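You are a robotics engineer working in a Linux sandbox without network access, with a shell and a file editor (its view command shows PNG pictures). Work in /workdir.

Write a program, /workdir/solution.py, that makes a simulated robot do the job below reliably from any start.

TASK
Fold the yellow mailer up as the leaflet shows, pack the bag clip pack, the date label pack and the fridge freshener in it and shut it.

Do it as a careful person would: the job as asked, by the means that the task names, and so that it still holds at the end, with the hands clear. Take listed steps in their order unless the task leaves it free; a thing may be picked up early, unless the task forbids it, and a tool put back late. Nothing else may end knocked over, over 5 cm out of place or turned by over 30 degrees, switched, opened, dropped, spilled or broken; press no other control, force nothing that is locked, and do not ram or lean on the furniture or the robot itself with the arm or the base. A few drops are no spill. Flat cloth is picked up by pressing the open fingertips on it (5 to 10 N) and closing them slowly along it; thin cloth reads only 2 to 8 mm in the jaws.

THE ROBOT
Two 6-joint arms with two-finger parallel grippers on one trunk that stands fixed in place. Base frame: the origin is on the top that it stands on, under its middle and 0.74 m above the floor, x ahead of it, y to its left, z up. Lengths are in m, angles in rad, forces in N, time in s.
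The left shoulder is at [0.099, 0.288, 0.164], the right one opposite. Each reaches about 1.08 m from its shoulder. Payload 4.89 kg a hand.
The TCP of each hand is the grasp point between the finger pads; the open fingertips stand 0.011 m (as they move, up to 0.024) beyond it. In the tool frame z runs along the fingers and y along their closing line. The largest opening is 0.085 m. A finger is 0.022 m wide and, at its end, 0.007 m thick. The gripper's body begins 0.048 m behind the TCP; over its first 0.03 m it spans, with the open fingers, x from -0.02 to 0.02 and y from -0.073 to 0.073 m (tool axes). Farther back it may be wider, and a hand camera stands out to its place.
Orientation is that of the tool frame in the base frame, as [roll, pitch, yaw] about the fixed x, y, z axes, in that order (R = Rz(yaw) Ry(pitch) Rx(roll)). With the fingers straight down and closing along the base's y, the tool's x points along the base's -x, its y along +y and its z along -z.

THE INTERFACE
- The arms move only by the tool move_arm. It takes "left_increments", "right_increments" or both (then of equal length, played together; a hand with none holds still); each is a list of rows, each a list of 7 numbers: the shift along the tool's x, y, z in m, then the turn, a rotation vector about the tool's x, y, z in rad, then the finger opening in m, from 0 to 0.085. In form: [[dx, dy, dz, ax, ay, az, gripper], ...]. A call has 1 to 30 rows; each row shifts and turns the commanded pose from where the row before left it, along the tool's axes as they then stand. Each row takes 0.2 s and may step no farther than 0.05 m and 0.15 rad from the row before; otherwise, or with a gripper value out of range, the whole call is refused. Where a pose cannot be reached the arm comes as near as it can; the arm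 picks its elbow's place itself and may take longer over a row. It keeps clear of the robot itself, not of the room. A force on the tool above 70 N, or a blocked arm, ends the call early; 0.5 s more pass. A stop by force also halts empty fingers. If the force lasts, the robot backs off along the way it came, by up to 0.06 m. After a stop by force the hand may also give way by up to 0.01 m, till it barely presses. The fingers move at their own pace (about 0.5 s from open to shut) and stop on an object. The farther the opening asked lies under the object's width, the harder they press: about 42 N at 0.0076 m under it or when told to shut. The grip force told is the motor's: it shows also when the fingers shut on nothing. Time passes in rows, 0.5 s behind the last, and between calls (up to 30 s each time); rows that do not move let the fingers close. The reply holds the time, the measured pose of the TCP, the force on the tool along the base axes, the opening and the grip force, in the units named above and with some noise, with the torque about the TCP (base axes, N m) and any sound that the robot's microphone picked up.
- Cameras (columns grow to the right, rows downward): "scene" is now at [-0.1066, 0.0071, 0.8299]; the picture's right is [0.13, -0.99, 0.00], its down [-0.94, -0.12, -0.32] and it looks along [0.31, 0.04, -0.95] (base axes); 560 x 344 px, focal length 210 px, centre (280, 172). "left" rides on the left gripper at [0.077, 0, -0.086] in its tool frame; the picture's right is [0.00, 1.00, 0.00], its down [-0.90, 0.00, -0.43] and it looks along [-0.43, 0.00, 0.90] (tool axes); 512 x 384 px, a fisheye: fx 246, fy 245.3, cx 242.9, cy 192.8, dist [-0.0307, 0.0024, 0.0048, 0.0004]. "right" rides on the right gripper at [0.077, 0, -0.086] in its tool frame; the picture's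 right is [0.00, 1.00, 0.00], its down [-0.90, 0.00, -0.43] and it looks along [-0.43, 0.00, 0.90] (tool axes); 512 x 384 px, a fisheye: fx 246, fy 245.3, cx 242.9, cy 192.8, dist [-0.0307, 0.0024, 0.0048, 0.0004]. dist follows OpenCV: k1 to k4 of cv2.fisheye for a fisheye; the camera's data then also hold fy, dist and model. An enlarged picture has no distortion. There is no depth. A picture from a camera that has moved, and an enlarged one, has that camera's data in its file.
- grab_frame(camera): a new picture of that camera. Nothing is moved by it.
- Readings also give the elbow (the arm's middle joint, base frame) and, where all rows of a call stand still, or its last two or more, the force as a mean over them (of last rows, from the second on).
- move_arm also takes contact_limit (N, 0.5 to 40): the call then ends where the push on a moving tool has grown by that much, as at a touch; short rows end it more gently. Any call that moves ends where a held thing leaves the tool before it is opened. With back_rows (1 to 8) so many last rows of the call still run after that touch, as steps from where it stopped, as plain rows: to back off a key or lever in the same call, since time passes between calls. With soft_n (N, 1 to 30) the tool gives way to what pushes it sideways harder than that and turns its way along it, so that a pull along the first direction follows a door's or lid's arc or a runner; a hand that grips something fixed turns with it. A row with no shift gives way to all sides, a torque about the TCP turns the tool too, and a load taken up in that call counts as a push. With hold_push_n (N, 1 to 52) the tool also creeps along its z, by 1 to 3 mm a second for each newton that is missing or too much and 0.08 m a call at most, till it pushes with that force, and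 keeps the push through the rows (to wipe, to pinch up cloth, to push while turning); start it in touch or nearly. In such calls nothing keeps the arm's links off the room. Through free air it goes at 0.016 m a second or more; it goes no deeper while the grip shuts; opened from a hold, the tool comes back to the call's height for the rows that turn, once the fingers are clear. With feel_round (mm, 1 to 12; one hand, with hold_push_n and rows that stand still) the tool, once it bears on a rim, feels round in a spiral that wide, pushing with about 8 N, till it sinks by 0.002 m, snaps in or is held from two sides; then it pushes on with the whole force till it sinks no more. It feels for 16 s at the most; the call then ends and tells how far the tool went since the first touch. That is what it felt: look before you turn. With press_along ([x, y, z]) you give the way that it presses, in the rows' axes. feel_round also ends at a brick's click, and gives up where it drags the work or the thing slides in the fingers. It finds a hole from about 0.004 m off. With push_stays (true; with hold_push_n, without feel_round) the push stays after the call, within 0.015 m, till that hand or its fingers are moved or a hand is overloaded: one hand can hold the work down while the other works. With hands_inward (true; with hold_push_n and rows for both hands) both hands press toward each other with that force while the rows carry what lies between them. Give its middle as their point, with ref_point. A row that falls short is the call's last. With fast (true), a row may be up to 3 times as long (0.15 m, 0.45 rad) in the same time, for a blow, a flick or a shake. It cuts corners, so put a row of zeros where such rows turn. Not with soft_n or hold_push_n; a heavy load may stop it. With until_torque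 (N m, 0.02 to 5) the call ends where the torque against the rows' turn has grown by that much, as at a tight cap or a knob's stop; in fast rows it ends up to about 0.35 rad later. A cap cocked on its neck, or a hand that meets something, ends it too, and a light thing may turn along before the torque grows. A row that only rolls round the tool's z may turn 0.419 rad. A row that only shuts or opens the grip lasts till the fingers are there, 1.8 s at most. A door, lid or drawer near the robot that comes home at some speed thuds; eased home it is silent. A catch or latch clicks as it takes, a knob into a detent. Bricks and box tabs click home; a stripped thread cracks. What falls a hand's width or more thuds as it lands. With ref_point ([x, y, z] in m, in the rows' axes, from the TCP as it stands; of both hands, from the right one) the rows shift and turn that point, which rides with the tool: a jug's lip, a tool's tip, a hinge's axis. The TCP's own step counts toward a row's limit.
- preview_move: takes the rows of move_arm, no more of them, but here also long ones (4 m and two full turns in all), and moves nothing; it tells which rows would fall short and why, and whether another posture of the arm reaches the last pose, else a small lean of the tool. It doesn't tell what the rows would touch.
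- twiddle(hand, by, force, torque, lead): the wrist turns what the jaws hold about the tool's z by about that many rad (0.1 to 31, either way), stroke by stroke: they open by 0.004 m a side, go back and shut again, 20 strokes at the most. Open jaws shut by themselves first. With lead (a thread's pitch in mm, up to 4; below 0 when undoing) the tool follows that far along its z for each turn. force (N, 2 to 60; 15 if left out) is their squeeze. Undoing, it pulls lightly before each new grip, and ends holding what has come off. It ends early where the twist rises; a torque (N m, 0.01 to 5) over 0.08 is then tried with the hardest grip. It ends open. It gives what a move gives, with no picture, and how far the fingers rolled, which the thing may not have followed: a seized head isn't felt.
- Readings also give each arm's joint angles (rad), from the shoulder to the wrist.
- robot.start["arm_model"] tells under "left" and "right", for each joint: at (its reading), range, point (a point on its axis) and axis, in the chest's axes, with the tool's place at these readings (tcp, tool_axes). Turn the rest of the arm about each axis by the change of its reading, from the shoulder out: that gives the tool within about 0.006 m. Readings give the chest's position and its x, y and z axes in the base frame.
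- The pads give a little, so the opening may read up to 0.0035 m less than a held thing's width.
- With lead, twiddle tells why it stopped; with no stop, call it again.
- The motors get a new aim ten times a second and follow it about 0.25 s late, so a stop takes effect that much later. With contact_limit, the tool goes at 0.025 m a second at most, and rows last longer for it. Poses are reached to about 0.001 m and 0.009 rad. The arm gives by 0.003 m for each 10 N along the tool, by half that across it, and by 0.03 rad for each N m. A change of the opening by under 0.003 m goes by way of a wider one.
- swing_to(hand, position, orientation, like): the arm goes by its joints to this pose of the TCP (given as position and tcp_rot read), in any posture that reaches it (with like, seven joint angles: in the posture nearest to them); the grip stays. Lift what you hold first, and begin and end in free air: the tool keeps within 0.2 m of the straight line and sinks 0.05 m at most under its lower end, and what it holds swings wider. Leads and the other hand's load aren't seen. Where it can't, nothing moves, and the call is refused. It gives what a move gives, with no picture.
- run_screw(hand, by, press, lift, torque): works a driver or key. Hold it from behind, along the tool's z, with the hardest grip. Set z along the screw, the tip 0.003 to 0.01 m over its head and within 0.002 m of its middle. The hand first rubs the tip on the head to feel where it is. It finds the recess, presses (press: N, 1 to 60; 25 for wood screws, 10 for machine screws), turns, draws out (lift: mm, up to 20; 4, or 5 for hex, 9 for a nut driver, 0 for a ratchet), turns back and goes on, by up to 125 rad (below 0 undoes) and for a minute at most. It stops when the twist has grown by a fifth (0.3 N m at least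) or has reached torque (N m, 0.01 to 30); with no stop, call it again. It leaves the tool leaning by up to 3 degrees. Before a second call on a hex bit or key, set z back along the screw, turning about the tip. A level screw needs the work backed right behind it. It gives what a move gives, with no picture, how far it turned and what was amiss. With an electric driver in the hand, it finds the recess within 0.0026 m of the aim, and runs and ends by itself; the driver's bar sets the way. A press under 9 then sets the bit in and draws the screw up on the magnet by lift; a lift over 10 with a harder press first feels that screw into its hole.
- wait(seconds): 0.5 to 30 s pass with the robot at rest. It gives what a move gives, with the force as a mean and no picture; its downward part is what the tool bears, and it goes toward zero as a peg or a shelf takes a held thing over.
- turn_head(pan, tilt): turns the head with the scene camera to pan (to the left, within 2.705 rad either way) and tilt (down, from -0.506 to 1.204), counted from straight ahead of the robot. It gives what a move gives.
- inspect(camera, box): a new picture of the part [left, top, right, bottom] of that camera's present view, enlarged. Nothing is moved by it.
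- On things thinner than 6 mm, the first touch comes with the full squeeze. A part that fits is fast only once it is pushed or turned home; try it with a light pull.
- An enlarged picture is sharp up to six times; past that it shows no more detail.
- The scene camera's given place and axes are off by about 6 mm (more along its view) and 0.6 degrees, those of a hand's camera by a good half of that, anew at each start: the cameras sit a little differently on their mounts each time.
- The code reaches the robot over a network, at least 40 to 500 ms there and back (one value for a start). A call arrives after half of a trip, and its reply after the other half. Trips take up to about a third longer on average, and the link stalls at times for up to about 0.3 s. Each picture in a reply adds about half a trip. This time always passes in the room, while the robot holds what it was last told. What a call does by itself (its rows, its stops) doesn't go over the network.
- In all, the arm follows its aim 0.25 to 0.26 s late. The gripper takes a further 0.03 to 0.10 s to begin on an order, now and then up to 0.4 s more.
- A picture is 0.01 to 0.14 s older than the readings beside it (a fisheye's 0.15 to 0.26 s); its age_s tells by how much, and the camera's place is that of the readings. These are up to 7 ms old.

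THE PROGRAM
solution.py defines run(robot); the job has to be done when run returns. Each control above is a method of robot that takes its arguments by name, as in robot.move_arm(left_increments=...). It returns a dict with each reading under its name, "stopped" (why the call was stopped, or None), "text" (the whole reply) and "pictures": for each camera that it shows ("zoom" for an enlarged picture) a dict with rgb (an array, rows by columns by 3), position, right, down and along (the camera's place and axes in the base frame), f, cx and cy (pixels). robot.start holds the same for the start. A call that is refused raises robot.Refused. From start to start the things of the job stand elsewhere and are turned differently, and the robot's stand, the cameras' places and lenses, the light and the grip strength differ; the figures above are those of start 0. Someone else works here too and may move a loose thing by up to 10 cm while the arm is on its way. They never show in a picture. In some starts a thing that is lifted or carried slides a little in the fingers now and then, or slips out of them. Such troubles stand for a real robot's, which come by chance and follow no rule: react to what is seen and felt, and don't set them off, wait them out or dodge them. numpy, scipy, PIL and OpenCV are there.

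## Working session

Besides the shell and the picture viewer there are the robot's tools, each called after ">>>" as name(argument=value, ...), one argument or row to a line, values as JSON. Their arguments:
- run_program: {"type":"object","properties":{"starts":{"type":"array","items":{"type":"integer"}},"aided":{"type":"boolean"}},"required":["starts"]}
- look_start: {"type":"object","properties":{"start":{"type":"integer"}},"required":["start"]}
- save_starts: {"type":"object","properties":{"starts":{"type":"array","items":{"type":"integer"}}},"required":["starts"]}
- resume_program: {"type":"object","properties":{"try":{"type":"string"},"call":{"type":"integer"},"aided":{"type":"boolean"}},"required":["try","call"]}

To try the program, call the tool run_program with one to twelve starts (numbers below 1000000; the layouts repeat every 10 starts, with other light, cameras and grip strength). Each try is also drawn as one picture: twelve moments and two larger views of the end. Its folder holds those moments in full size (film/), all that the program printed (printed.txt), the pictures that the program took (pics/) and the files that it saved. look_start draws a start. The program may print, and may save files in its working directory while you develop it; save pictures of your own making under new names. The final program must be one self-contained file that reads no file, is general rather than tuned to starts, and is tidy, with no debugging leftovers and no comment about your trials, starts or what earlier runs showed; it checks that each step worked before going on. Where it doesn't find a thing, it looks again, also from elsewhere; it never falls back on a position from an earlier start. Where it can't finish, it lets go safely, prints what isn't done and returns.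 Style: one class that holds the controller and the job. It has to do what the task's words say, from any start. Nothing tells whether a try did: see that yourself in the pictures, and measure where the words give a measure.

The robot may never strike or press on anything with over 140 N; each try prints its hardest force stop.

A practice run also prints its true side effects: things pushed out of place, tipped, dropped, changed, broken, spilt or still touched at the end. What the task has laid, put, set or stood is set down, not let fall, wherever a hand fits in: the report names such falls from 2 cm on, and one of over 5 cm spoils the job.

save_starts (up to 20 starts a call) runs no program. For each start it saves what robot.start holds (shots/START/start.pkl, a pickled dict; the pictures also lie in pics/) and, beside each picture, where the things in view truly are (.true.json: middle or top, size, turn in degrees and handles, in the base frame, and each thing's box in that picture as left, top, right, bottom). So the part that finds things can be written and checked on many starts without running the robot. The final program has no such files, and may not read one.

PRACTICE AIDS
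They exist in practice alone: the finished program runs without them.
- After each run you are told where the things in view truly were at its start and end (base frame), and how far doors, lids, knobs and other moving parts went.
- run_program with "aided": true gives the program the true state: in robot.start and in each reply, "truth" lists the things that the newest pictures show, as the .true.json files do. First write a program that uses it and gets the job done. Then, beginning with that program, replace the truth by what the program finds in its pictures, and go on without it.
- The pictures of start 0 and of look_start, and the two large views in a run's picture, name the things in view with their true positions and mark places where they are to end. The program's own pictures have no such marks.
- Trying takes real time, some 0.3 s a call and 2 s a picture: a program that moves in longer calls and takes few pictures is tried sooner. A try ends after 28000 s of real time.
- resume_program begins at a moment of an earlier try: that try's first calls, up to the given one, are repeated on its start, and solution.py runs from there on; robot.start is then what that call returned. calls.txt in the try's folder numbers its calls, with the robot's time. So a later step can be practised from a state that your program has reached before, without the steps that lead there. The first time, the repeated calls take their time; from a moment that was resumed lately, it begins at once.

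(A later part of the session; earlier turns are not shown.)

>>> run_program(
  starts=[131090,142191,153292,164393,175494,186595,197696,208797,219898,230999],
)

```text
start 131090: the program ran to its end; ended at 916 s after 562 calls; force stops 0; side effects: none; picture: runs/106_start131090/film.png
truly, at the start (base frame, m): yellow mailer middle [0.229, 0.067, 0.002], turned 110.0 degrees; bag clip pack middle [0.227, -0.279, 0.009], turned 176.0 degrees; yellow mailer inside top [0.225, 0.066, 0.003], turned 110.0 degrees; date label pack middle [0.047, -0.17, 0.008], turned 105.0 degrees; fridge freshener middle [0.195, 0.426, 0.009], turned 147.0 degrees; yellow mailer left front ear middle [0.358, -0.019, 0.002], turned to -0.0 degrees (shut 90.0, open 0.0); yellow mailer left inner wall middle [0.304, -0.139, 0.002], turned to 0.0 degrees (shut 90.0, open 0.0); yellow mailer left wall top middle [0.291, -0.102, 0.002], turned to 0.0 degrees (shut 90.0, open 0.0); yellow mailer left outer wall middle [0.277, -0.065, 0.002], turned to -0.0 degrees (shut 90.0, open 0.0)
truly, at the end (base frame, m): yellow mailer middle [0.241, 0.0, 0.002], turned -91.0 degrees
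truly, parts that move: yellow mailer left front ear turns from 90 (shut) to 0 (open) degrees: -0 at the start, -44.2 to 154.8 on the way, 89.5 at the end; yellow mailer left inner wall turns from 90 (shut) to 0 (open) degrees: 0 at the start, 0 to 131.9 on the way, 96.6 at the end; yellow mailer left wall top turns from 90 (shut) to 0 (open) degrees: 0 at the start, -0.8 to 83.7 on the way, 82.8 at the end; yellow mailer left outer wall turns from 90 (shut) to 0 (open) degrees: -0 at the start, -1.5 to 90.5 on the way, 89.7 at the end; yellow mailer left lid wing turns from 90 (shut) to 0 (open) degrees: 0 at the start, -0.6 to 170.8 on the way, 89.2 at the end; yellow mailer tuck flap turns from 90 (shut) to 0 (open) degrees: -0 at the start, -0 to 119 on the way, 89.9 at the end; yellow mailer lid turns from 90 (shut) to 0 (open) degrees: -0 at the start, -33.2 to 89.9 on the way, 89.8 at the end; yellow mailer left back ear turns from 90 (shut) to 0 (open) degrees: 0 at the start, -12 to 155 on the way, 89.5 at the end
The mailer is folded, packed and shut.

start 142191: the program ran to its end; ended at 956 s after 544 calls; force stops 0; side effects: none; picture: runs/106_start142191/film.png
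truly, at the start (base frame, m): yellow mailer middle [0.169, 0.082, 0.002], turned 64.0 degrees; bag clip pack middle [0.133, -0.245, 0.009], turned 42.0 degrees; yellow mailer inside top [0.165, 0.084, 0.003], turned 64.0 degrees; date label pack middle [0.261, -0.181, 0.008], turned 174.0 degrees; fridge freshener middle [0.259, 0.446, 0.009], turned -126.0 degrees; yellow mailer front wall middle [0.253, 0.042, 0.002], turned to -0.0 degrees (shut 90.0, open 0.0); yellow mailer right front ear middle [0.306, 0.155, 0.002], turned to -0.0 degrees (shut 90.0, open 0.0); yellow mailer left front ear middle [0.198, -0.071, 0.002], turned to -0.0 degrees (shut 90.0, open 0.0)
truly, at the end (base frame, m): yellow mailer middle [0.241, -0.006, 0.002], turned -90.0 degrees
truly, parts that move: yellow mailer front wall turns from 90 (shut) to 0 (open) degrees: -0 at the start, -0 to 150.6 on the way, 89.2 at the end; yellow mailer right front ear turns from 90 (shut) to 0 (open) degrees: -0 at the start, -39.9 to 155.1 on the way, 89.5 at the end; yellow mailer left front ear turns from 90 (shut) to 0 (open) degrees: -0 at the start, -39.9 to 153.2 on the way, 89.5 at the end; yellow mailer right inner wall turns from 90 (shut) to 0 (open) degrees: 0 at the start, -0.2 to 137 on the way, 100.3 at the end; yellow mailer right wall top turns from 90 (shut) to 0 (open) degrees: 0 at the start, -0.2 to 80.7 on the way, 79.1 at the end; yellow mailer left wall top turns from 90 (shut) to 0 (open) degrees: 0 at the start, -0.8 to 84.8 on the way, 80.9 at the end; yellow mailer left inner wall turns from 90 (shut) to 0 (open) degrees: 0 at the start, 0 to 131.5 on the way, 98.5 at the end; yellow mailer left outer wall turns from 90 (shut) to 0 (open) degrees: -0 at the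 start, -1.9 to 90.4 on the way, 89.7 at the end
The mailer is folded, packed and shut.

start 153292: the program ran to its end; ended at 1156 s after 646 calls; force stops 0; side effects: none; picture: runs/106_start153292/film.png
truly, at the start (base frame, m): yellow mailer middle [0.201, -0.021, 0.002], turned 77.0 degrees; bag clip pack middle [0.32, -0.263, 0.009], turned 91.0 degrees; yellow mailer inside top [0.197, -0.02, 0.003], turned 77.0 degrees; date label pack middle [0.007, -0.228, 0.008], turned 171.0 degrees; fridge freshener middle [0.165, 0.285, 0.009], turned -110.0 degrees; yellow mailer right front ear middle [0.319, 0.08, 0.002], turned to -0.0 degrees (shut 90.0, open 0.0); yellow mailer front wall middle [0.292, -0.042, 0.002], turned to -0.0 degrees (shut 90.0, open 0.0)
truly, at the end (base frame, m): 
truly, parts that move: yellow mailer right front ear turns from 90 (shut) to 0 (open) degrees: -0 at the start, -43.3 to 154.9 on the way, 89.5 at the end; yellow mailer front wall turns from 90 (shut) to 0 (open) degrees: -0 at the start, -0.1 to 151.4 on the way, 89.2 at the end; yellow mailer left front ear turns from 90 (shut) to 0 (open) degrees: -0 at the start, -43.3 to 154.5 on the way, 89.5 at the end; yellow mailer left inner wall turns from 90 (shut) to 0 (open) degrees: 0 at the start, 0 to 131 on the way, 98.6 at the end; yellow mailer left wall top turns from 90 (shut) to 0 (open) degrees: 0 at the start, -1.3 to 83 on the way, 80.7 at the end; yellow mailer left outer wall turns from 90 (shut) to 0 (open) degrees: -0 at the start, -0.4 to 90.4 on the way, 89.7 at the end; yellow mailer left back ear turns from 90 (shut) to 0 (open) degrees: 0 at the start, -11.9 to 150 on the way, 89.5 at the end; yellow mailer back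 wall turns from 90 (shut) to 0 (open) degrees: -0 at the start, -0.2 to 143.5 on the way, 91 at the end
The mailer is folded, packed and shut.

start 164393: the program ran to its end; ended at 947 s after 535 calls; force stops 0; side effects: none; picture: runs/106_start164393/film.png
truly, at the start (base frame, m): yellow mailer middle [0.232, 0.069, 0.002], turned 76.0 degrees; bag clip pack middle [0.182, -0.338, 0.009], turned -71.0 degrees; yellow mailer inside top [0.228, 0.07, 0.003], turned 76.0 degrees; date label pack middle [0.053, -0.198, 0.008], turned -74.0 degrees; fridge freshener middle [0.287, 0.451, 0.009], turned 50.0 degrees; yellow mailer right front ear middle [0.351, 0.169, 0.002], turned to -0.0 degrees (shut 90.0, open 0.0); yellow mailer right inner wall middle [0.284, 0.282, 0.002], turned to 0.0 degrees (shut 90.0, open 0.0); yellow mailer left front ear middle [0.291, -0.074, 0.002], turned to -0.0 degrees (shut 90.0, open 0.0); yellow mailer right wall top middle [0.275, 0.244, 0.002], turned to 0.0 degrees (shut 90.0, open 0.0); yellow mailer front wall middle [0.322, 0.047, 0.002], turned to -0.0 degrees (shut 90.0, open 0.0); yellow mailer right outer wall middle [0.265, 0.205, 0.002], turned to -0.0 degrees (shut 90.0, open 0.0); yellow mailer left outer wall middle [0.198, -0.067, 0.002], turned to -0.0 degrees (shut 90.0, open 0.0); yellow mailer left wall top middle [0.189, -0.106, 0.002], turned to 0.0 degrees (shut 90.0, open 0.0)
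truly, at the end (base frame, m): 
truly, parts that move: yellow mailer right front ear turns from 90 (shut) to 0 (open) degrees: -0 at the start, -40.7 to 151.3 on the way, 89.5 at the end; yellow mailer right inner wall turns from 90 (shut) to 0 (open) degrees: 0 at the start, -0.1 to 140 on the way, 93.7 at the end; yellow mailer left front ear turns from 90 (shut) to 0 (open) degrees: -0 at the start, -40.7 to 152 on the way, 89.5 at the end; yellow mailer right wall top turns from 90 (shut) to 0 (open) degrees: 0 at the start, -1 to 87 on the way, 85.7 at the end; yellow mailer front wall turns from 90 (shut) to 0 (open) degrees: -0 at the start, -0 to 150.9 on the way, 89.2 at the end; yellow mailer right outer wall turns from 90 (shut) to 0 (open) degrees: -0 at the start, -0.1 to 90.5 on the way, 89.6 at the end; yellow mailer left outer wall turns from 90 (shut) to 0 (open) degrees: -0 at the start, -1.3 to 90.6 on the way, 89.7 at the end; yellow mailer left wall top turns from 90 (shut) to 0 (open) degrees: 0 at the start, -1.1 to 81.1 on the way, 80.9 at the end
The mailer is folded, packed and shut.

start 175494: the program ran to its end; ended at 1045 s after 602 calls; force stops 0; side effects: none; picture: runs/106_start175494/film.png
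truly, at the start (base frame, m): yellow mailer middle [0.188, 0.16, 0.002], turned 107.0 degrees; bag clip pack middle [0.087, -0.101, 0.009], turned 25.0 degrees; yellow mailer inside top [0.184, 0.159, 0.003], turned 107.0 degrees; date label pack middle [0.105, -0.245, 0.008], turned -137.0 degrees; fridge freshener middle [0.279, 0.497, 0.009], turned 130.0 degrees; yellow mailer left front ear middle [0.313, 0.068, 0.002], turned to -0.0 degrees (shut 90.0, open 0.0); yellow mailer left outer wall middle [0.23, 0.027, 0.002], turned to -0.0 degrees (shut 90.0, open 0.0); yellow mailer left wall top middle [0.242, -0.011, 0.002], turned to 0.0 degrees (shut 90.0, open 0.0); yellow mailer left inner wall middle [0.254, -0.049, 0.002], turned to 0.0 degrees (shut 90.0, open 0.0); yellow mailer front wall middle [0.277, 0.188, 0.002], turned to -0.0 degrees (shut 90.0, open 0.0); yellow mailer left back ear middle [0.138, 0.014, 0.002], turned to 0.0 degrees (shut 90.0, open 0.0); yellow mailer right front ear middle [0.238, 0.307, 0.002], turned to -0.0 degrees (shut 90.0, open 0.0); yellow mailer back wall middle [0.099, 0.133, 0.002], turned to -0.0 degrees (shut 90.0, open 0.0)
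truly, at the end (base frame, m): yellow mailer middle [0.237, -0.006, 0.002], turned -89.0 degrees
truly, parts that move: yellow mailer left front ear turns from 90 (shut) to 0 (open) degrees: -0 at the start, -44.2 to 154.3 on the way, 89.5 at the end; yellow mailer left outer wall turns from 90 (shut) to 0 (open) degrees: -0 at the start, -1.2 to 90.4 on the way, 89.7 at the end; yellow mailer left wall top turns from 90 (shut) to 0 (open) degrees: 0 at the start, -1 to 84.8 on the way, 82.8 at the end; yellow mailer left inner wall turns from 90 (shut) to 0 (open) degrees: 0 at the start, 0 to 131.6 on the way, 96.6 at the end; yellow mailer front wall turns from 90 (shut) to 0 (open) degrees: -0 at the start, -0 to 151.7 on the way, 89.1 at the end; yellow mailer left back ear turns from 90 (shut) to 0 (open) degrees: 0 at the start, -11 to 154 on the way, 89.5 at the end; yellow mailer right front ear turns from 90 (shut) to 0 (open) degrees: -0 at the start, -44.2 to 156.7 on the way, 89.5 at the end; yellow mailer back wall turns from 90 (shut) to 0 (open) degrees: -0 at the start, -0.1 to 143 on the way, 91 at the end
The mailer is folded, packed and shut.

start 186595: the program ran to its end; ended at 1024 s after 555 calls; force stops 1, the hardest at 70 N; side effects: none; picture: runs/106_start186595/film.png
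truly, at the start (base frame, m): yellow mailer middle [0.193, -0.019, 0.002], turned -72.0 degrees; bag clip pack middle [0.088, 0.272, 0.009], turned -177.0 degrees; yellow mailer inside top [0.197, -0.018, 0.003], turned -72.0 degrees; date label pack middle [0.251, 0.233, 0.008], turned -133.0 degrees; fridge freshener middle [0.109, -0.266, 0.009], turned -61.0 degrees; yellow mailer right lid wing middle [0.405, -0.077, 0.002], turned to 0.0 degrees (shut 90.0, open 0.0); yellow mailer tuck flap middle [0.453, 0.063, 0.002], turned to -0.0 degrees (shut 90.0, open 0.0); yellow mailer lid middle [0.369, 0.037, 0.002], turned to -0.0 degrees (shut 90.0, open 0.0); yellow mailer right back ear middle [0.318, -0.111, 0.002], turned to 0.0 degrees (shut 90.0, open 0.0); yellow mailer back wall middle [0.282, 0.009, 0.002], turned to -0.0 degrees (shut 90.0, open 0.0); yellow mailer left lid wing middle [0.333, 0.15, 0.002], turned to 0.0 degrees (shut 90.0, open 0.0); yellow mailer right wall top middle [0.248, -0.19, 0.002], turned to 0.0 degrees (shut 90.0, open 0.0); yellow mailer right outer wall middle [0.236, -0.152, 0.002], turned to -0.0 degrees (shut 90.0, open 0.0); yellow mailer right inner wall middle [0.26, -0.228, 0.002], turned to 0.0 degrees (shut 90.0, open 0.0); mailer leaflet middle [0.427, -0.448, 0.133], turned -101.0 degrees; yellow mailer left back ear middle [0.243, 0.128, 0.002], turned to 0.0 degrees (shut 90.0, open 0.0)
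truly, at the end (base frame, m): mailer leaflet middle [0.427, -0.448, 0.133], turned -101.0 degrees
truly, parts that move: yellow mailer right lid wing turns from 90 (shut) to 0 (open) degrees: 0 at the start, 0 to 169.3 on the way, 89.2 at the end; yellow mailer tuck flap turns from 90 (shut) to 0 (open) degrees: -0 at the start, -0 to 120.1 on the way, 89.1 at the end; yellow mailer lid turns from 90 (shut) to 0 (open) degrees: -0 at the start, -36.4 to 90.6 on the way, 90.6 at the end; yellow mailer right back ear turns from 90 (shut) to 0 (open) degrees: 0 at the start, -12.7 to 149.5 on the way, 89.5 at the end; yellow mailer back wall turns from 90 (shut) to 0 (open) degrees: -0 at the start, -1.4 to 143.9 on the way, 91 at the end; yellow mailer left lid wing turns from 90 (shut) to 0 (open) degrees: 0 at the start, -22 to 167.8 on the way, 89.2 at the end; yellow mailer right wall top turns from 90 (shut) to 0 (open) degrees: 0 at the start, -0.8 to 84.5 on the way, 83.3 at the end; yellow mailer right outer wall turns from 90 (shut) to 0 (open) degrees: -0 at the start, -1.1 to 90.5 on the way, 89.7 at the end
The mailer is folded, packed and shut.

start 197696: the program ran to its end; ended at 1071 s after 534 calls; force stops 0; side effects: none; picture: runs/106_start197696/film.png
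truly, at the start (base frame, m): yellow mailer middle [0.17, -0.064, 0.002], turned -115.0 degrees; bag clip pack middle [0.002, 0.188, 0.009], turned -103.0 degrees; yellow mailer inside top [0.173, -0.065, 0.003], turned -115.0 degrees; date label pack middle [0.151, 0.232, 0.008], turned -128.0 degrees; fridge freshener middle [0.231, -0.327, 0.009], turned -81.0 degrees; mailer leaflet middle [0.469, -0.49, 0.133], turned -102.0 degrees; yellow mailer tuck flap middle [0.416, -0.179, 0.002], turned to -0.0 degrees (shut 90.0, open 0.0); yellow mailer left lid wing middle [0.387, -0.033, 0.002], turned to 0.0 degrees (shut 90.0, open 0.0); yellow mailer right lid wing middle [0.286, -0.249, 0.002], turned to 0.0 degrees (shut 90.0, open 0.0); yellow mailer lid middle [0.337, -0.142, 0.002], turned to -0.0 degrees (shut 90.0, open 0.0); yellow mailer left back ear middle [0.305, 0.011, 0.002], turned to 0.0 degrees (shut 90.0, open 0.0); yellow mailer left inner wall middle [0.262, 0.135, 0.002], turned to 0.0 degrees (shut 90.0, open 0.0); yellow mailer left wall top middle [0.246, 0.099, 0.002], turned to 0.0 degrees (shut 90.0, open 0.0); yellow mailer right back ear middle [0.2, -0.216, 0.002], turned to 0.0 degrees (shut 90.0, open 0.0); yellow mailer back wall middle [0.254, -0.103, 0.002], turned to -0.0 degrees (shut 90.0, open 0.0); yellow mailer left outer wall middle [0.229, 0.063, 0.002], turned to -0.0 degrees (shut 90.0, open 0.0)
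truly, at the end (base frame, m): yellow mailer middle [0.239, -0.001, 0.002], turned -89.0 degrees; mailer leaflet middle [0.469, -0.49, 0.133], turned -102.0 degrees
truly, parts that move: yellow mailer tuck flap turns from 90 (shut) to 0 (open) degrees: -0 at the start, -0 to 119 on the way, 89.2 at the end; yellow mailer left lid wing turns from 90 (shut) to 0 (open) degrees: 0 at the start, -22.5 to 166.3 on the way, 89.2 at the end; yellow mailer right lid wing turns from 90 (shut) to 0 (open) degrees: 0 at the start, 0 to 170.9 on the way, 89.2 at the end; yellow mailer lid turns from 90 (shut) to 0 (open) degrees: -0 at the start, -37.3 to 90.5 on the way, 90.4 at the end; yellow mailer left back ear turns from 90 (shut) to 0 (open) degrees: 0 at the start, -10.3 to 154.3 on the way, 89.5 at the end; yellow mailer left inner wall turns from 90 (shut) to 0 (open) degrees: 0 at the start, 0 to 136.7 on the way, 93.9 at the end; yellow mailer left wall top turns from 90 (shut) to 0 (open) degrees: 0 at the start, -0.6 to 87 on the way, 85.6 at the end; yellow mailer right back ear turns from 90 (shut) to 0 (open) degrees: 0 at the start, -10.3 to 152.4 on the way, 89.5 at the end
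The mailer is folded, packed and shut.

start 208797: the program ran to its end; ended at 933 s after 566 calls; force stops 0; side effects: none; picture: runs/106_start208797/film.png
truly, at the start (base frame, m): yellow mailer middle [0.038, -0.175, 0.002], turned -93.0 degrees; bag clip pack middle [0.198, 0.066, 0.009], turned -108.0 degrees; yellow mailer inside top [0.042, -0.175, 0.003], turned -93.0 degrees; date label pack middle [0.177, 0.257, 0.008], turned 135.0 degrees; fridge freshener middle [-0.013, -0.657, 0.009], turned -106.0 degrees; mailer leaflet middle [0.343, -0.623, 0.133], turned -104.0 degrees; yellow mailer tuck flap middle [0.309, -0.191, 0.002], turned to -0.0 degrees (shut 90.0, open 0.0); yellow mailer left lid wing middle [0.228, -0.067, 0.002], turned to 0.0 degrees (shut 90.0, open 0.0); yellow mailer lid middle [0.222, -0.186, 0.002], turned to -0.0 degrees (shut 90.0, open 0.0); yellow mailer left back ear middle [0.137, -0.055, 0.002], turned to 0.0 degrees (shut 90.0, open 0.0); yellow mailer back wall middle [0.131, -0.18, 0.002], turned to -0.0 degrees (shut 90.0, open 0.0); yellow mailer right lid wing middle [0.214, -0.305, 0.002], turned to 0.0 degrees (shut 90.0, open 0.0)
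truly, at the end (base frame, m): yellow mailer middle [0.203, 0.072, 0.002], turned -89.0 degrees; mailer leaflet middle [0.343, -0.623, 0.133], turned -104.0 degrees; yellow mailer left wall top middle [0.201, 0.173, 0.075], turned to 79.7 degrees (shut 90.0, open 0.0)
truly, parts that move: yellow mailer tuck flap turns from 90 (shut) to 0 (open) degrees: -0 at the start, -0.1 to 121.6 on the way, 89.3 at the end; yellow mailer left lid wing turns from 90 (shut) to 0 (open) degrees: 0 at the start, -21.7 to 171.4 on the way, 89.2 at the end; yellow mailer lid turns from 90 (shut) to 0 (open) degrees: -0 at the start, -35.3 to 90.5 on the way, 90.4 at the end; yellow mailer left back ear turns from 90 (shut) to 0 (open) degrees: 0 at the start, -10.5 to 161.9 on the way, 89.5 at the end; yellow mailer back wall turns from 90 (shut) to 0 (open) degrees: -0 at the start, -0.2 to 142.7 on the way, 91 at the end; yellow mailer right lid wing turns from 90 (shut) to 0 (open) degrees: 0 at the start, 0 to 166.1 on the way, 89.2 at the end; yellow mailer left inner wall turns from 90 (shut) to 0 (open) degrees: 0 at the start, -0.1 to 136.7 on the way, 99.6 at the end; yellow mailer left wall top turns from 90 (shut) to 0 (open) degrees: 0 at the start, -1.2 to 81.1 on the way, 79.7 at the end
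The mailer is folded, packed and shut.

start 219898: the program ran to its end; ended at 1018 s after 512 calls; force stops 0; side effects: none; picture: runs/106_start219898/film.png
truly, at the start (base frame, m): yellow mailer middle [0.179, -0.065, 0.002], turned -111.0 degrees; bag clip pack middle [0.041, 0.141, 0.009], turned -61.0 degrees; yellow mailer inside top [0.183, -0.067, 0.003], turned -111.0 degrees; date label pack middle [0.154, 0.31, 0.008], turned -151.0 degrees; fridge freshener middle [0.196, -0.426, 0.009], turned 176.0 degrees; yellow mailer tuck flap middle [0.433, -0.165, 0.002], turned to -0.0 degrees (shut 90.0, open 0.0); yellow mailer right lid wing middle [0.307, -0.244, 0.002], turned to 0.0 degrees (shut 90.0, open 0.0); yellow mailer lid middle [0.351, -0.133, 0.002], turned to -0.0 degrees (shut 90.0, open 0.0); mailer leaflet middle [0.444, -0.553, 0.133], turned -101.0 degrees; yellow mailer left lid wing middle [0.394, -0.022, 0.002], turned to 0.0 degrees (shut 90.0, open 0.0); yellow mailer right back ear middle [0.219, -0.215, 0.002], turned to 0.0 degrees (shut 90.0, open 0.0); yellow mailer back wall middle [0.266, -0.099, 0.002], turned to -0.0 degrees (shut 90.0, open 0.0); yellow mailer left back ear middle [0.31, 0.018, 0.002], turned to 0.0 degrees (shut 90.0, open 0.0); yellow mailer left inner wall middle [0.259, 0.138, 0.002], turned to 0.0 degrees (shut 90.0, open 0.0)
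truly, at the end (base frame, m): mailer leaflet middle [0.444, -0.553, 0.133], turned -101.0 degrees
truly, parts that move: yellow mailer tuck flap turns from 90 (shut) to 0 (open) degrees: -0 at the start, -0 to 120 on the way, 89.2 at the end; yellow mailer right lid wing turns from 90 (shut) to 0 (open) degrees: 0 at the start, 0 to 170.3 on the way, 89.2 at the end; yellow mailer lid turns from 90 (shut) to 0 (open) degrees: -0 at the start, -36.7 to 90.5 on the way, 90.4 at the end; yellow mailer left lid wing turns from 90 (shut) to 0 (open) degrees: 0 at the start, -21.5 to 171.6 on the way, 89.7 at the end; yellow mailer right back ear turns from 90 (shut) to 0 (open) degrees: 0 at the start, -12.3 to 151.5 on the way, 89.5 at the end; yellow mailer back wall turns from 90 (shut) to 0 (open) degrees: -0 at the start, -0 to 143.7 on the way, 91 at the end; yellow mailer left back ear turns from 90 (shut) to 0 (open) degrees: 0 at the start, -12.3 to 161.7 on the way, 89.5 at the end; yellow mailer left inner wall turns from 90 (shut) to 0 (open) degrees: 0 at the start, 0 to 140.4 on the way, 93.4 at the end
The mailer is folded, packed and shut.

start 230999: the program ran to its end; ended at 1093 s after 625 calls; force stops 1, the hardest at 70 N; side effects: none; picture: runs/106_start230999/film.png
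truly, at the start (base frame, m): yellow mailer middle [0.202, -0.008, 0.002], turned 101.0 degrees; bag clip pack middle [0.078, -0.279, 0.009], turned 113.0 degrees; yellow mailer inside top [0.198, -0.009, 0.003], turned 101.0 degrees; date label pack middle [0.217, -0.344, 0.008], turned 121.0 degrees; fridge freshener middle [0.183, 0.369, 0.009], turned 88.0 degrees; yellow mailer front wall middle [0.293, 0.009, 0.002], turned to -0.0 degrees (shut 90.0, open 0.0); yellow mailer right front ear middle [0.269, 0.132, 0.002], turned to -0.0 degrees (shut 90.0, open 0.0); yellow mailer left inner wall middle [0.242, -0.223, 0.002], turned to 0.0 degrees (shut 90.0, open 0.0); yellow mailer left front ear middle [0.315, -0.114, 0.002], turned to -0.0 degrees (shut 90.0, open 0.0); yellow mailer left wall top middle [0.235, -0.185, 0.002], turned to 0.0 degrees (shut 90.0, open 0.0); yellow mailer left outer wall middle [0.228, -0.146, 0.002], turned to -0.0 degrees (shut 90.0, open 0.0)
truly, at the end (base frame, m): 
truly, parts that move: yellow mailer front wall turns from 90 (shut) to 0 (open) degrees: -0 at the start, -0 to 150.9 on the way, 89.2 at the end; yellow mailer right front ear turns from 90 (shut) to 0 (open) degrees: -0 at the start, -40.5 to 156 on the way, 89.5 at the end; yellow mailer left inner wall turns from 90 (shut) to 0 (open) degrees: 0 at the start, 0 to 131.8 on the way, 99.7 at the end; yellow mailer left front ear turns from 90 (shut) to 0 (open) degrees: -0 at the start, -40.5 to 153 on the way, 89.5 at the end; yellow mailer left wall top turns from 90 (shut) to 0 (open) degrees: 0 at the start, -1.2 to 81.9 on the way, 79.7 at the end; yellow mailer left outer wall turns from 90 (shut) to 0 (open) degrees: -0 at the start, -1.4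 to 90.4 on the way, 89.7 at the end; yellow mailer left back ear turns from 90 (shut) to 0 (open) degrees: 0 at the start, -11.7 to 152 on the way, 89.5 at the end; yellow mailer left lid wing turns from 90 (shut) to 0 (open) degrees: 0 at the start, 0 to 165.5 on the way, 89.2 at the end
The mailer is folded, packed and shut.
```

```bash
cd /workdir && cmp solution.py final_106.py && echo same && cat /tmp/q4.py && python3 /tmp/q4.py 106
```

```text
same
import glob,cv2,numpy as np,sys
rows=[]
for r in sorted(glob.glob('/workdir/runs/%s_*'%sys.argv[1]),key=lambda r:int(r.split('start')[1])%10):
    f=cv2.imread(r+'/film.png'); end=f[604:996,0:640]; end=cv2.resize(end[80:300,170:470],(300,220))
    z=sorted(glob.glob(r+'/pics/*zoom.png'),key=lambda p:int(p.split('/')[-1].split('_')[0]))
    a=cv2.resize(cv2.imread(z[-7]),(300,200)); cv2.putText(a,r.split('start')[1],(2,18),0,0.7,(255,0,255),2)
    rows.append(np.vstack([a,end]))
rows+=[np.zeros_like(rows[0])]*(-len(rows)%5)
cv2.imwrite('/workdir/pics/a.png',np.vstack([np.hstack(rows[i:i+5]) for i in range(0,len(rows),5)]))
```

View /workdir/pics/a.png

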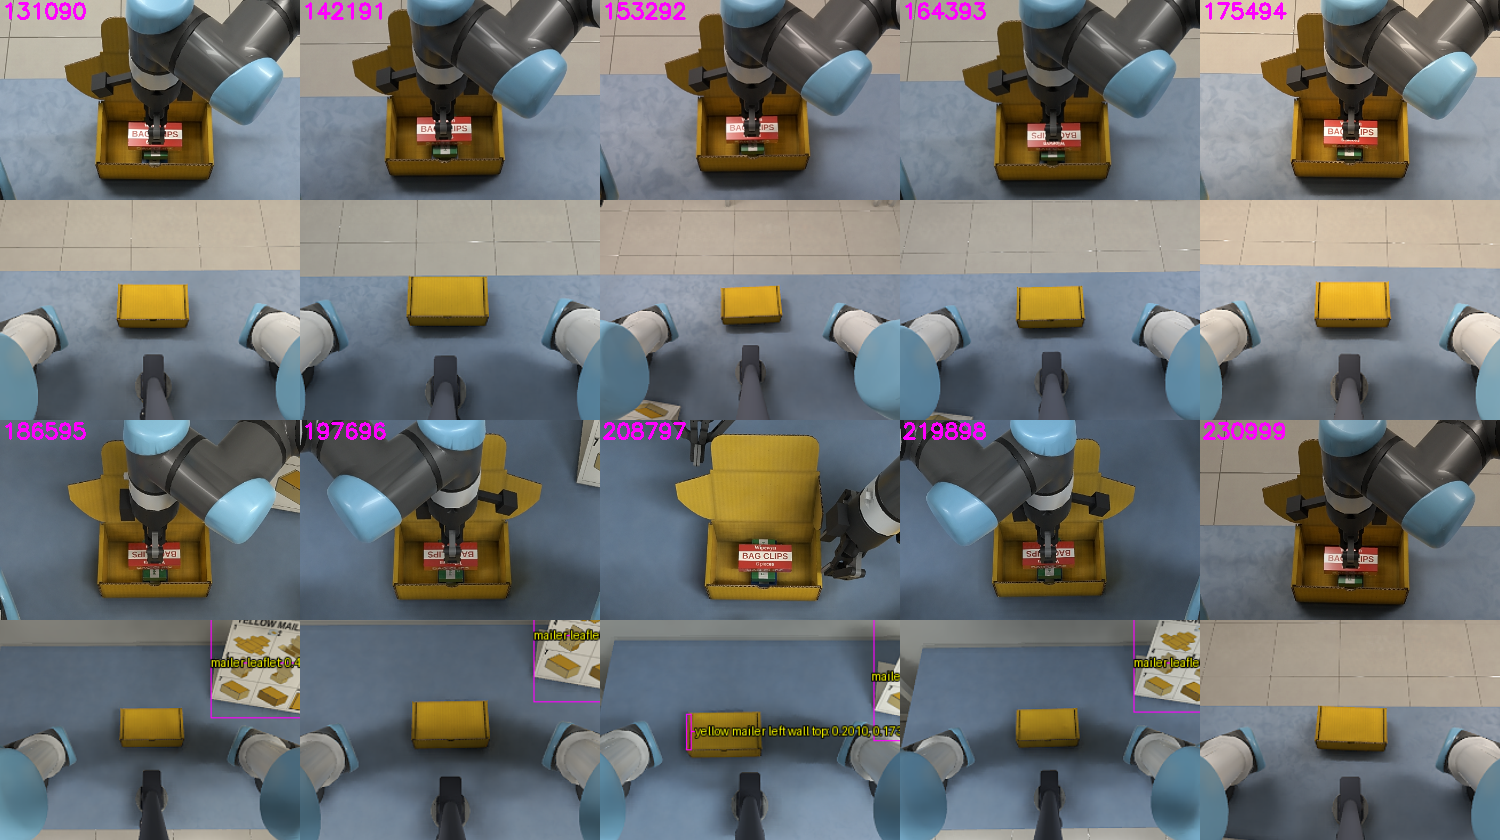

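```bash
cd /workdir && cat src/60_job.py && python3 - <<'EOF'
import glob
for r in ('106_start186595','097_start76595','106_start197696','106_start230999','097_start120999','106_start131090'):
    s=''
    for l in open(f'runs/{r}/calls.txt'):
        w=l.split(); c={'move_arm':'m','grab_frame':'g','inspect':'I'}.get(w[3],'?')
        s+=(('\n%s:'%w[0]) if int(w[0])%150==1 else '')+c
    print(r,s)
EOF
ls runs/106_start186595/pics | head -20; cat runs/106_start186595/pics/$(ls runs/106_start186595/pics | grep json | sed -n 40p)
```

```text
    # ---- The job ----

    def lay_out(self):
        self.slide_blank()
        self.calibrate()

    def withdraw(self):
        """Let go of everything and take both hands clear, one after the other if they are in each other's way."""
        self.draw_back()
        for hand in ("right", "left", "right"):
            with suppress(NoWay):
                self.make_way(OTHER[hand])

    def persist(self, stage, *arguments):
        """Do a stage; where a step of it goes wrong, draw back, look again and go on from what is seen."""
        reason = None
        for tries in range(8):
            try:
                if isinstance(reason, NoWay) or tries in (3, 6):
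                    self.withdraw()
                if tries:
                    self.draw_back()
                    if stage != self.survey:
                        self.locate(trust=0.01)
                return stage(*arguments)
            except (Failed, self.robot.Refused, ValueError) as trouble:
                reason = trouble
                self.note("RETRY", trouble)
        raise Failed(reason)

    def run(self):
        stages = [("finding the things", self.survey), ("laying the blank out", self.lay_out),
                  ("the front wall", self.front_wall), ("the back wall", self.back_wall),
                  ("the first side wall", self.side_wall, 1), ("bending the lid back", self.bend_lid_back),
                  ("the second side wall", self.side_wall, -1),
                  *[(f"packing the {name}", self.pack_in, name) for name in PACKS], ("shutting the lid", self.shut)]
        try:
            while stages:
                self.persist(*stages[0][1:])
                stages.pop(0)
            print("The mailer is folded, packed and shut.")
        except Failed as trouble:
            print(f"Not done: {', '.join(stage[0] for stage in stages)} ({trouble}).")
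        for _ in range(3):
            with suppress(Failed, self.robot.Refused):
                return self.withdraw()
        print("Not done: taking the hands clear.")
106_start186595 
1:?mgIIIggmmgIIIggIggmmgmmmmmmmmmmmgmmmmmmgmmgmmmmmmgmmIggmmmIggmmIggmmmIggmmIggmmmIggmmgmmgmgmmmgmgmgmImmIggmmmmmmmmmmmmmIggmmmmmIggmmmmIggmmmIggmmmIgg
151:mmmIggmmIggmmmmIggmmmmmmmmmmmmmmIggmmmmIggmmmmmmmIggmmmmmIggmmmmmmmIggmmmmmIggmmIggmmmmmIggmmmIggmgmmmmmmmmmmmmIggmmmmmmmmmIggmmmmmmmmmmmmmmmmmmmmmmmm
301:mmmmmmmmmmmmmIggmmIggmmmmmmmIggmmmIggmmmmmIggmmIggmmmmIggmmmmIggmgmmmmmmmmmmmIggmmmmmmmmmIggmmmmmmmmmmmmmmmmmmmmmmmmmIggmmmmIggmmmmmIggmmgmmmmmIggmmmm
451:mmgmmmmmmmIggmmmmmmmmmgmmmmmmmmmIggmmmmIggmmIggmmmmIggmmmmIggmmmmIggmmmmmmmIggmmmmmmmmmmmmmmmmmmmmmmIggmm
097_start76595 
1:?mgIIIggmmgIIIggmmgIIIggIggmmgmmmmmmmmmmmmmgmmmmmgmmgmmmmmmmgmmIggmmmIggmmIggmmmIggmmIggmmmIggmmmgmmgmgmmmgmgmgmImmIggmmmmmmmmmmIggmmmIggmmmmmmmmmmmmI
151:ggmmmmIggmmmmmmmIggmmmmmIggmmmmmmmIggmmmmmIggmmIggmmmmmIggmmmmIggmgmmmmmmmmmmmIggmmmmmmmmmmIggmmIggmmmmmmmmmmIggmmmmmmmmmmmmmmmmmmmmmmmmmmmmmmmmmmmmmm
301:mmIggmmIggmmmmmmmIggmmmIggmmmmmIggmmIggmmmIggmmmmmIggmmmmmmmmmmmIggmmmmmmmmmmIggmmmmmmmmmmmmmmmmmmmmmmmmmIggmmmmIggmmmmmIggmmmgmmmmmmIggmmmmmmgmmmmmmm
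451:IggmmmmmmmmmgmmmmmmmmIggmmmmIggmmIggmmmmIggmmmmIggmmmmIggmmmmmmmIggmmmmmmmIggmm
106_start197696 
1:?mgIIIggmmmgIIIggIggmmgmmmmmmmmmmmgmmmmgmgmmmmmmmmmmmIggmmIggmmIggmmmIggmmIggmmmIggmmIggmmmIggmmmgmmgmgmmmmgmgmgmImmIggmmmmmmmmmmmIggmmmIggmmmmmmmmmmm
151:mmIggmmmmIggmmmmmmmmIggmmmmmIggmmmmmmmIggmmmmmIggmmIggmmmmIggmmmIggmgmmmmmmmmmmIggmmmmmmmmmIggmmmmmmmmmmmmmmmmmmmmmmmmmmmmmmmmmmmmmIggmgmmIggmmmmmmmIg
301:gmmmIggmmmmmIggmmIggmmmmIggmmmIggmgmmmmmmmmmmmIggmmmmmmmmmmIggmmmmmmmmmmmmmmmmmmmmmmmmmIggmmmmIggmmmmmIggmmgmmmmmmIggmmmmgmmgmmmmmmIggmmmmmmgmmmmmmmmm
451:mgmmmmmmIggmmmmIggmmmIggmmmmIggmmmmIggmmmmIggmmmmmmmIggmmmmmmmmmmmmmmmmmmmmmmmmIggmm
106_start230999 
1:?mgIIIgg??mgIIIggmmgIIIggmmgIIIggIggmmgmmmmmmgmgmmmmmgmgmmmmmmmmmmmmIggmmmIggmmIggmmmIggmmIggmmmIggmmIggmmmIggmmIggmmmIggmmIggmmmIggmmIggmmmIggmmgmmgm
151:gmmmgmgmgmImmIggmmmmmmmmmIggmmmmIggmmIggmmmmmmmmmIggmmmIggmmmmmIggmmmmmmmIggmmmmmIggmmmmmmmIggmmmmmIggmmIggmmmmIggmmmIggmgmmmmmmmmmmmIggmmmmmmmmmmIggm
301:mIggmmmmmmmmmmIggmmmmmmmmmmmmmmmmmmmmmmmmmmmmmmmmmmmmmmmmmIggmgmgmgmmIggmmmmmmmIggmgmmIggmmmmmIggmmIggmmmmIggmgmmmmIggmgmmmmmmmmmmmIggmgmgmmmmmmmmmIgg
451:mgmmmmmmmmmmmmmmmmmmmmmmmmmmmmmmIggmmmmIggmmmmmIggmgmmmmmIggmmmmmmgmmmmmgmmmgmmmmmmmmIggmmmmmmgmmmmmmIggmmmmIggmmmIggmmmmmIggmmmmIggmmmmIggmmmmmmmIggm
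601:mmmmmmmmmmmmmmmmmmmmIggmm
097_start120999 
1:?mgIIIgg??mgIIIggmmgIIIggIggmmgmmmmmgmgmmmmmgmgmmmmmmmmmmmIggmmmIggmmIggmmmIggmmIggmmmIggmmIggmmmIggmmIggmmmIggmmIggmmmIggmmIggmmmIggmmIggmmmIggmmgmmg
151:mgmmmmgmgmgmImmIggmmmmmmmmmmmIggmmmIggmgmmmmmIggmmmmmmmmIggmmmmmIggmmmmmmmIggmmmmmIggmmIggmmmmIggmmmmIggmgmmmmmmmmmmmIggmmmmmmmmmmIggmmmmmmmmmmmmmmmmm
301:mmmmmmmmmmmmmmmmmmmmmmIggmgmmIggmmmmmmmIggmmmIggmmmmmIggmmIggmmmmIggmgmmmmIggmgmmmmmmmmmmIggmgmmmmmmmmmmIggmgmmmmmmmmmmmmmmmmmmmmmmmmmmmmIggmmmmIggmmm
451:mmIggmgmmmmmIggmmmmmmgmmmmgmmgmmmmmmmIggmIggmmmmmgmmmmmmgIIIggmIggmgmmmmmmIggmmmmIggmmmIggmmmmIggmmmmIggmmmmIggmmmmmmmIggmmmmmmmmmmIggmgmm
106_start131090 
1:?mgIIIgg??mgIIIggmmgIIIggIggmmgmmmmmmmmmmmgmmmmmmmmmmmIggmmmIggmmIggmmmIggmmIggmmmIggmmIggmmmIggmmIggmmmIggmmIggmmmIggmmgmmgmgmmmgmgmgmImmmIggmmmmmmmm
151:mIggmmmmIggmmIggmmmmmmmmmmIggmmmIggmmmmIggmmmmmmmmIggmmmmmIggmmmmmmmIggmmmmmIggmmIggmmmmmIggmmmmIggmmmmmmmmmmmIggmmmmmmmmmIggmmmmmmmmmmmmmmmmmmmmmmmmm
301:mmmmmmmmmmmmmmmmmIggmgmmIggmmmmmmmIggmgmmIggmmmmmIggmmIggmmmmmIggmgmmmmIggmmmmmmmmmmIggmmmmmmmmmmIggmmmmmmmmmmmmmmmmmmmmmmmmIggmmmmIggmmmmmIggmgmmmmmm
451:IggmmmmmmgmmmmmgmgmmmmmIggmmmmmmmgmmmmmIggmmmmIggmmmIggmmmmIggmmmmIggmmmmIggmmmmmmmIggmmmmmmmmmmmmmmmmmmmmmIggmm
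000_left.json
000_left.png
000_right.json
000_right.png
000_scene.json
000_scene.png
003_scene.json
003_scene.png
004_zoom.json
004_zoom.png
005_zoom.json
005_zoom.png
006_zoom.json
006_zoom.png
007_left.json
007_left.png
008_right.json
008_right.png
012_scene.json
012_scene.png
{"position": [0.4195, 0.1326, 0.1821], "right": [-0.0421, 0.9567, -0.288], "down": [0.9789, 0.0972, 0.1798], "along": [0.1999, -0.2744, -0.9406], "f": 246.0, "cx": 242.9, "cy": 192.8, "fy": 245.3, "dist": [-0.0307, 0.0024, 0.0048, 0.0004], "model": "fisheye", "age_s": 0.227}
```

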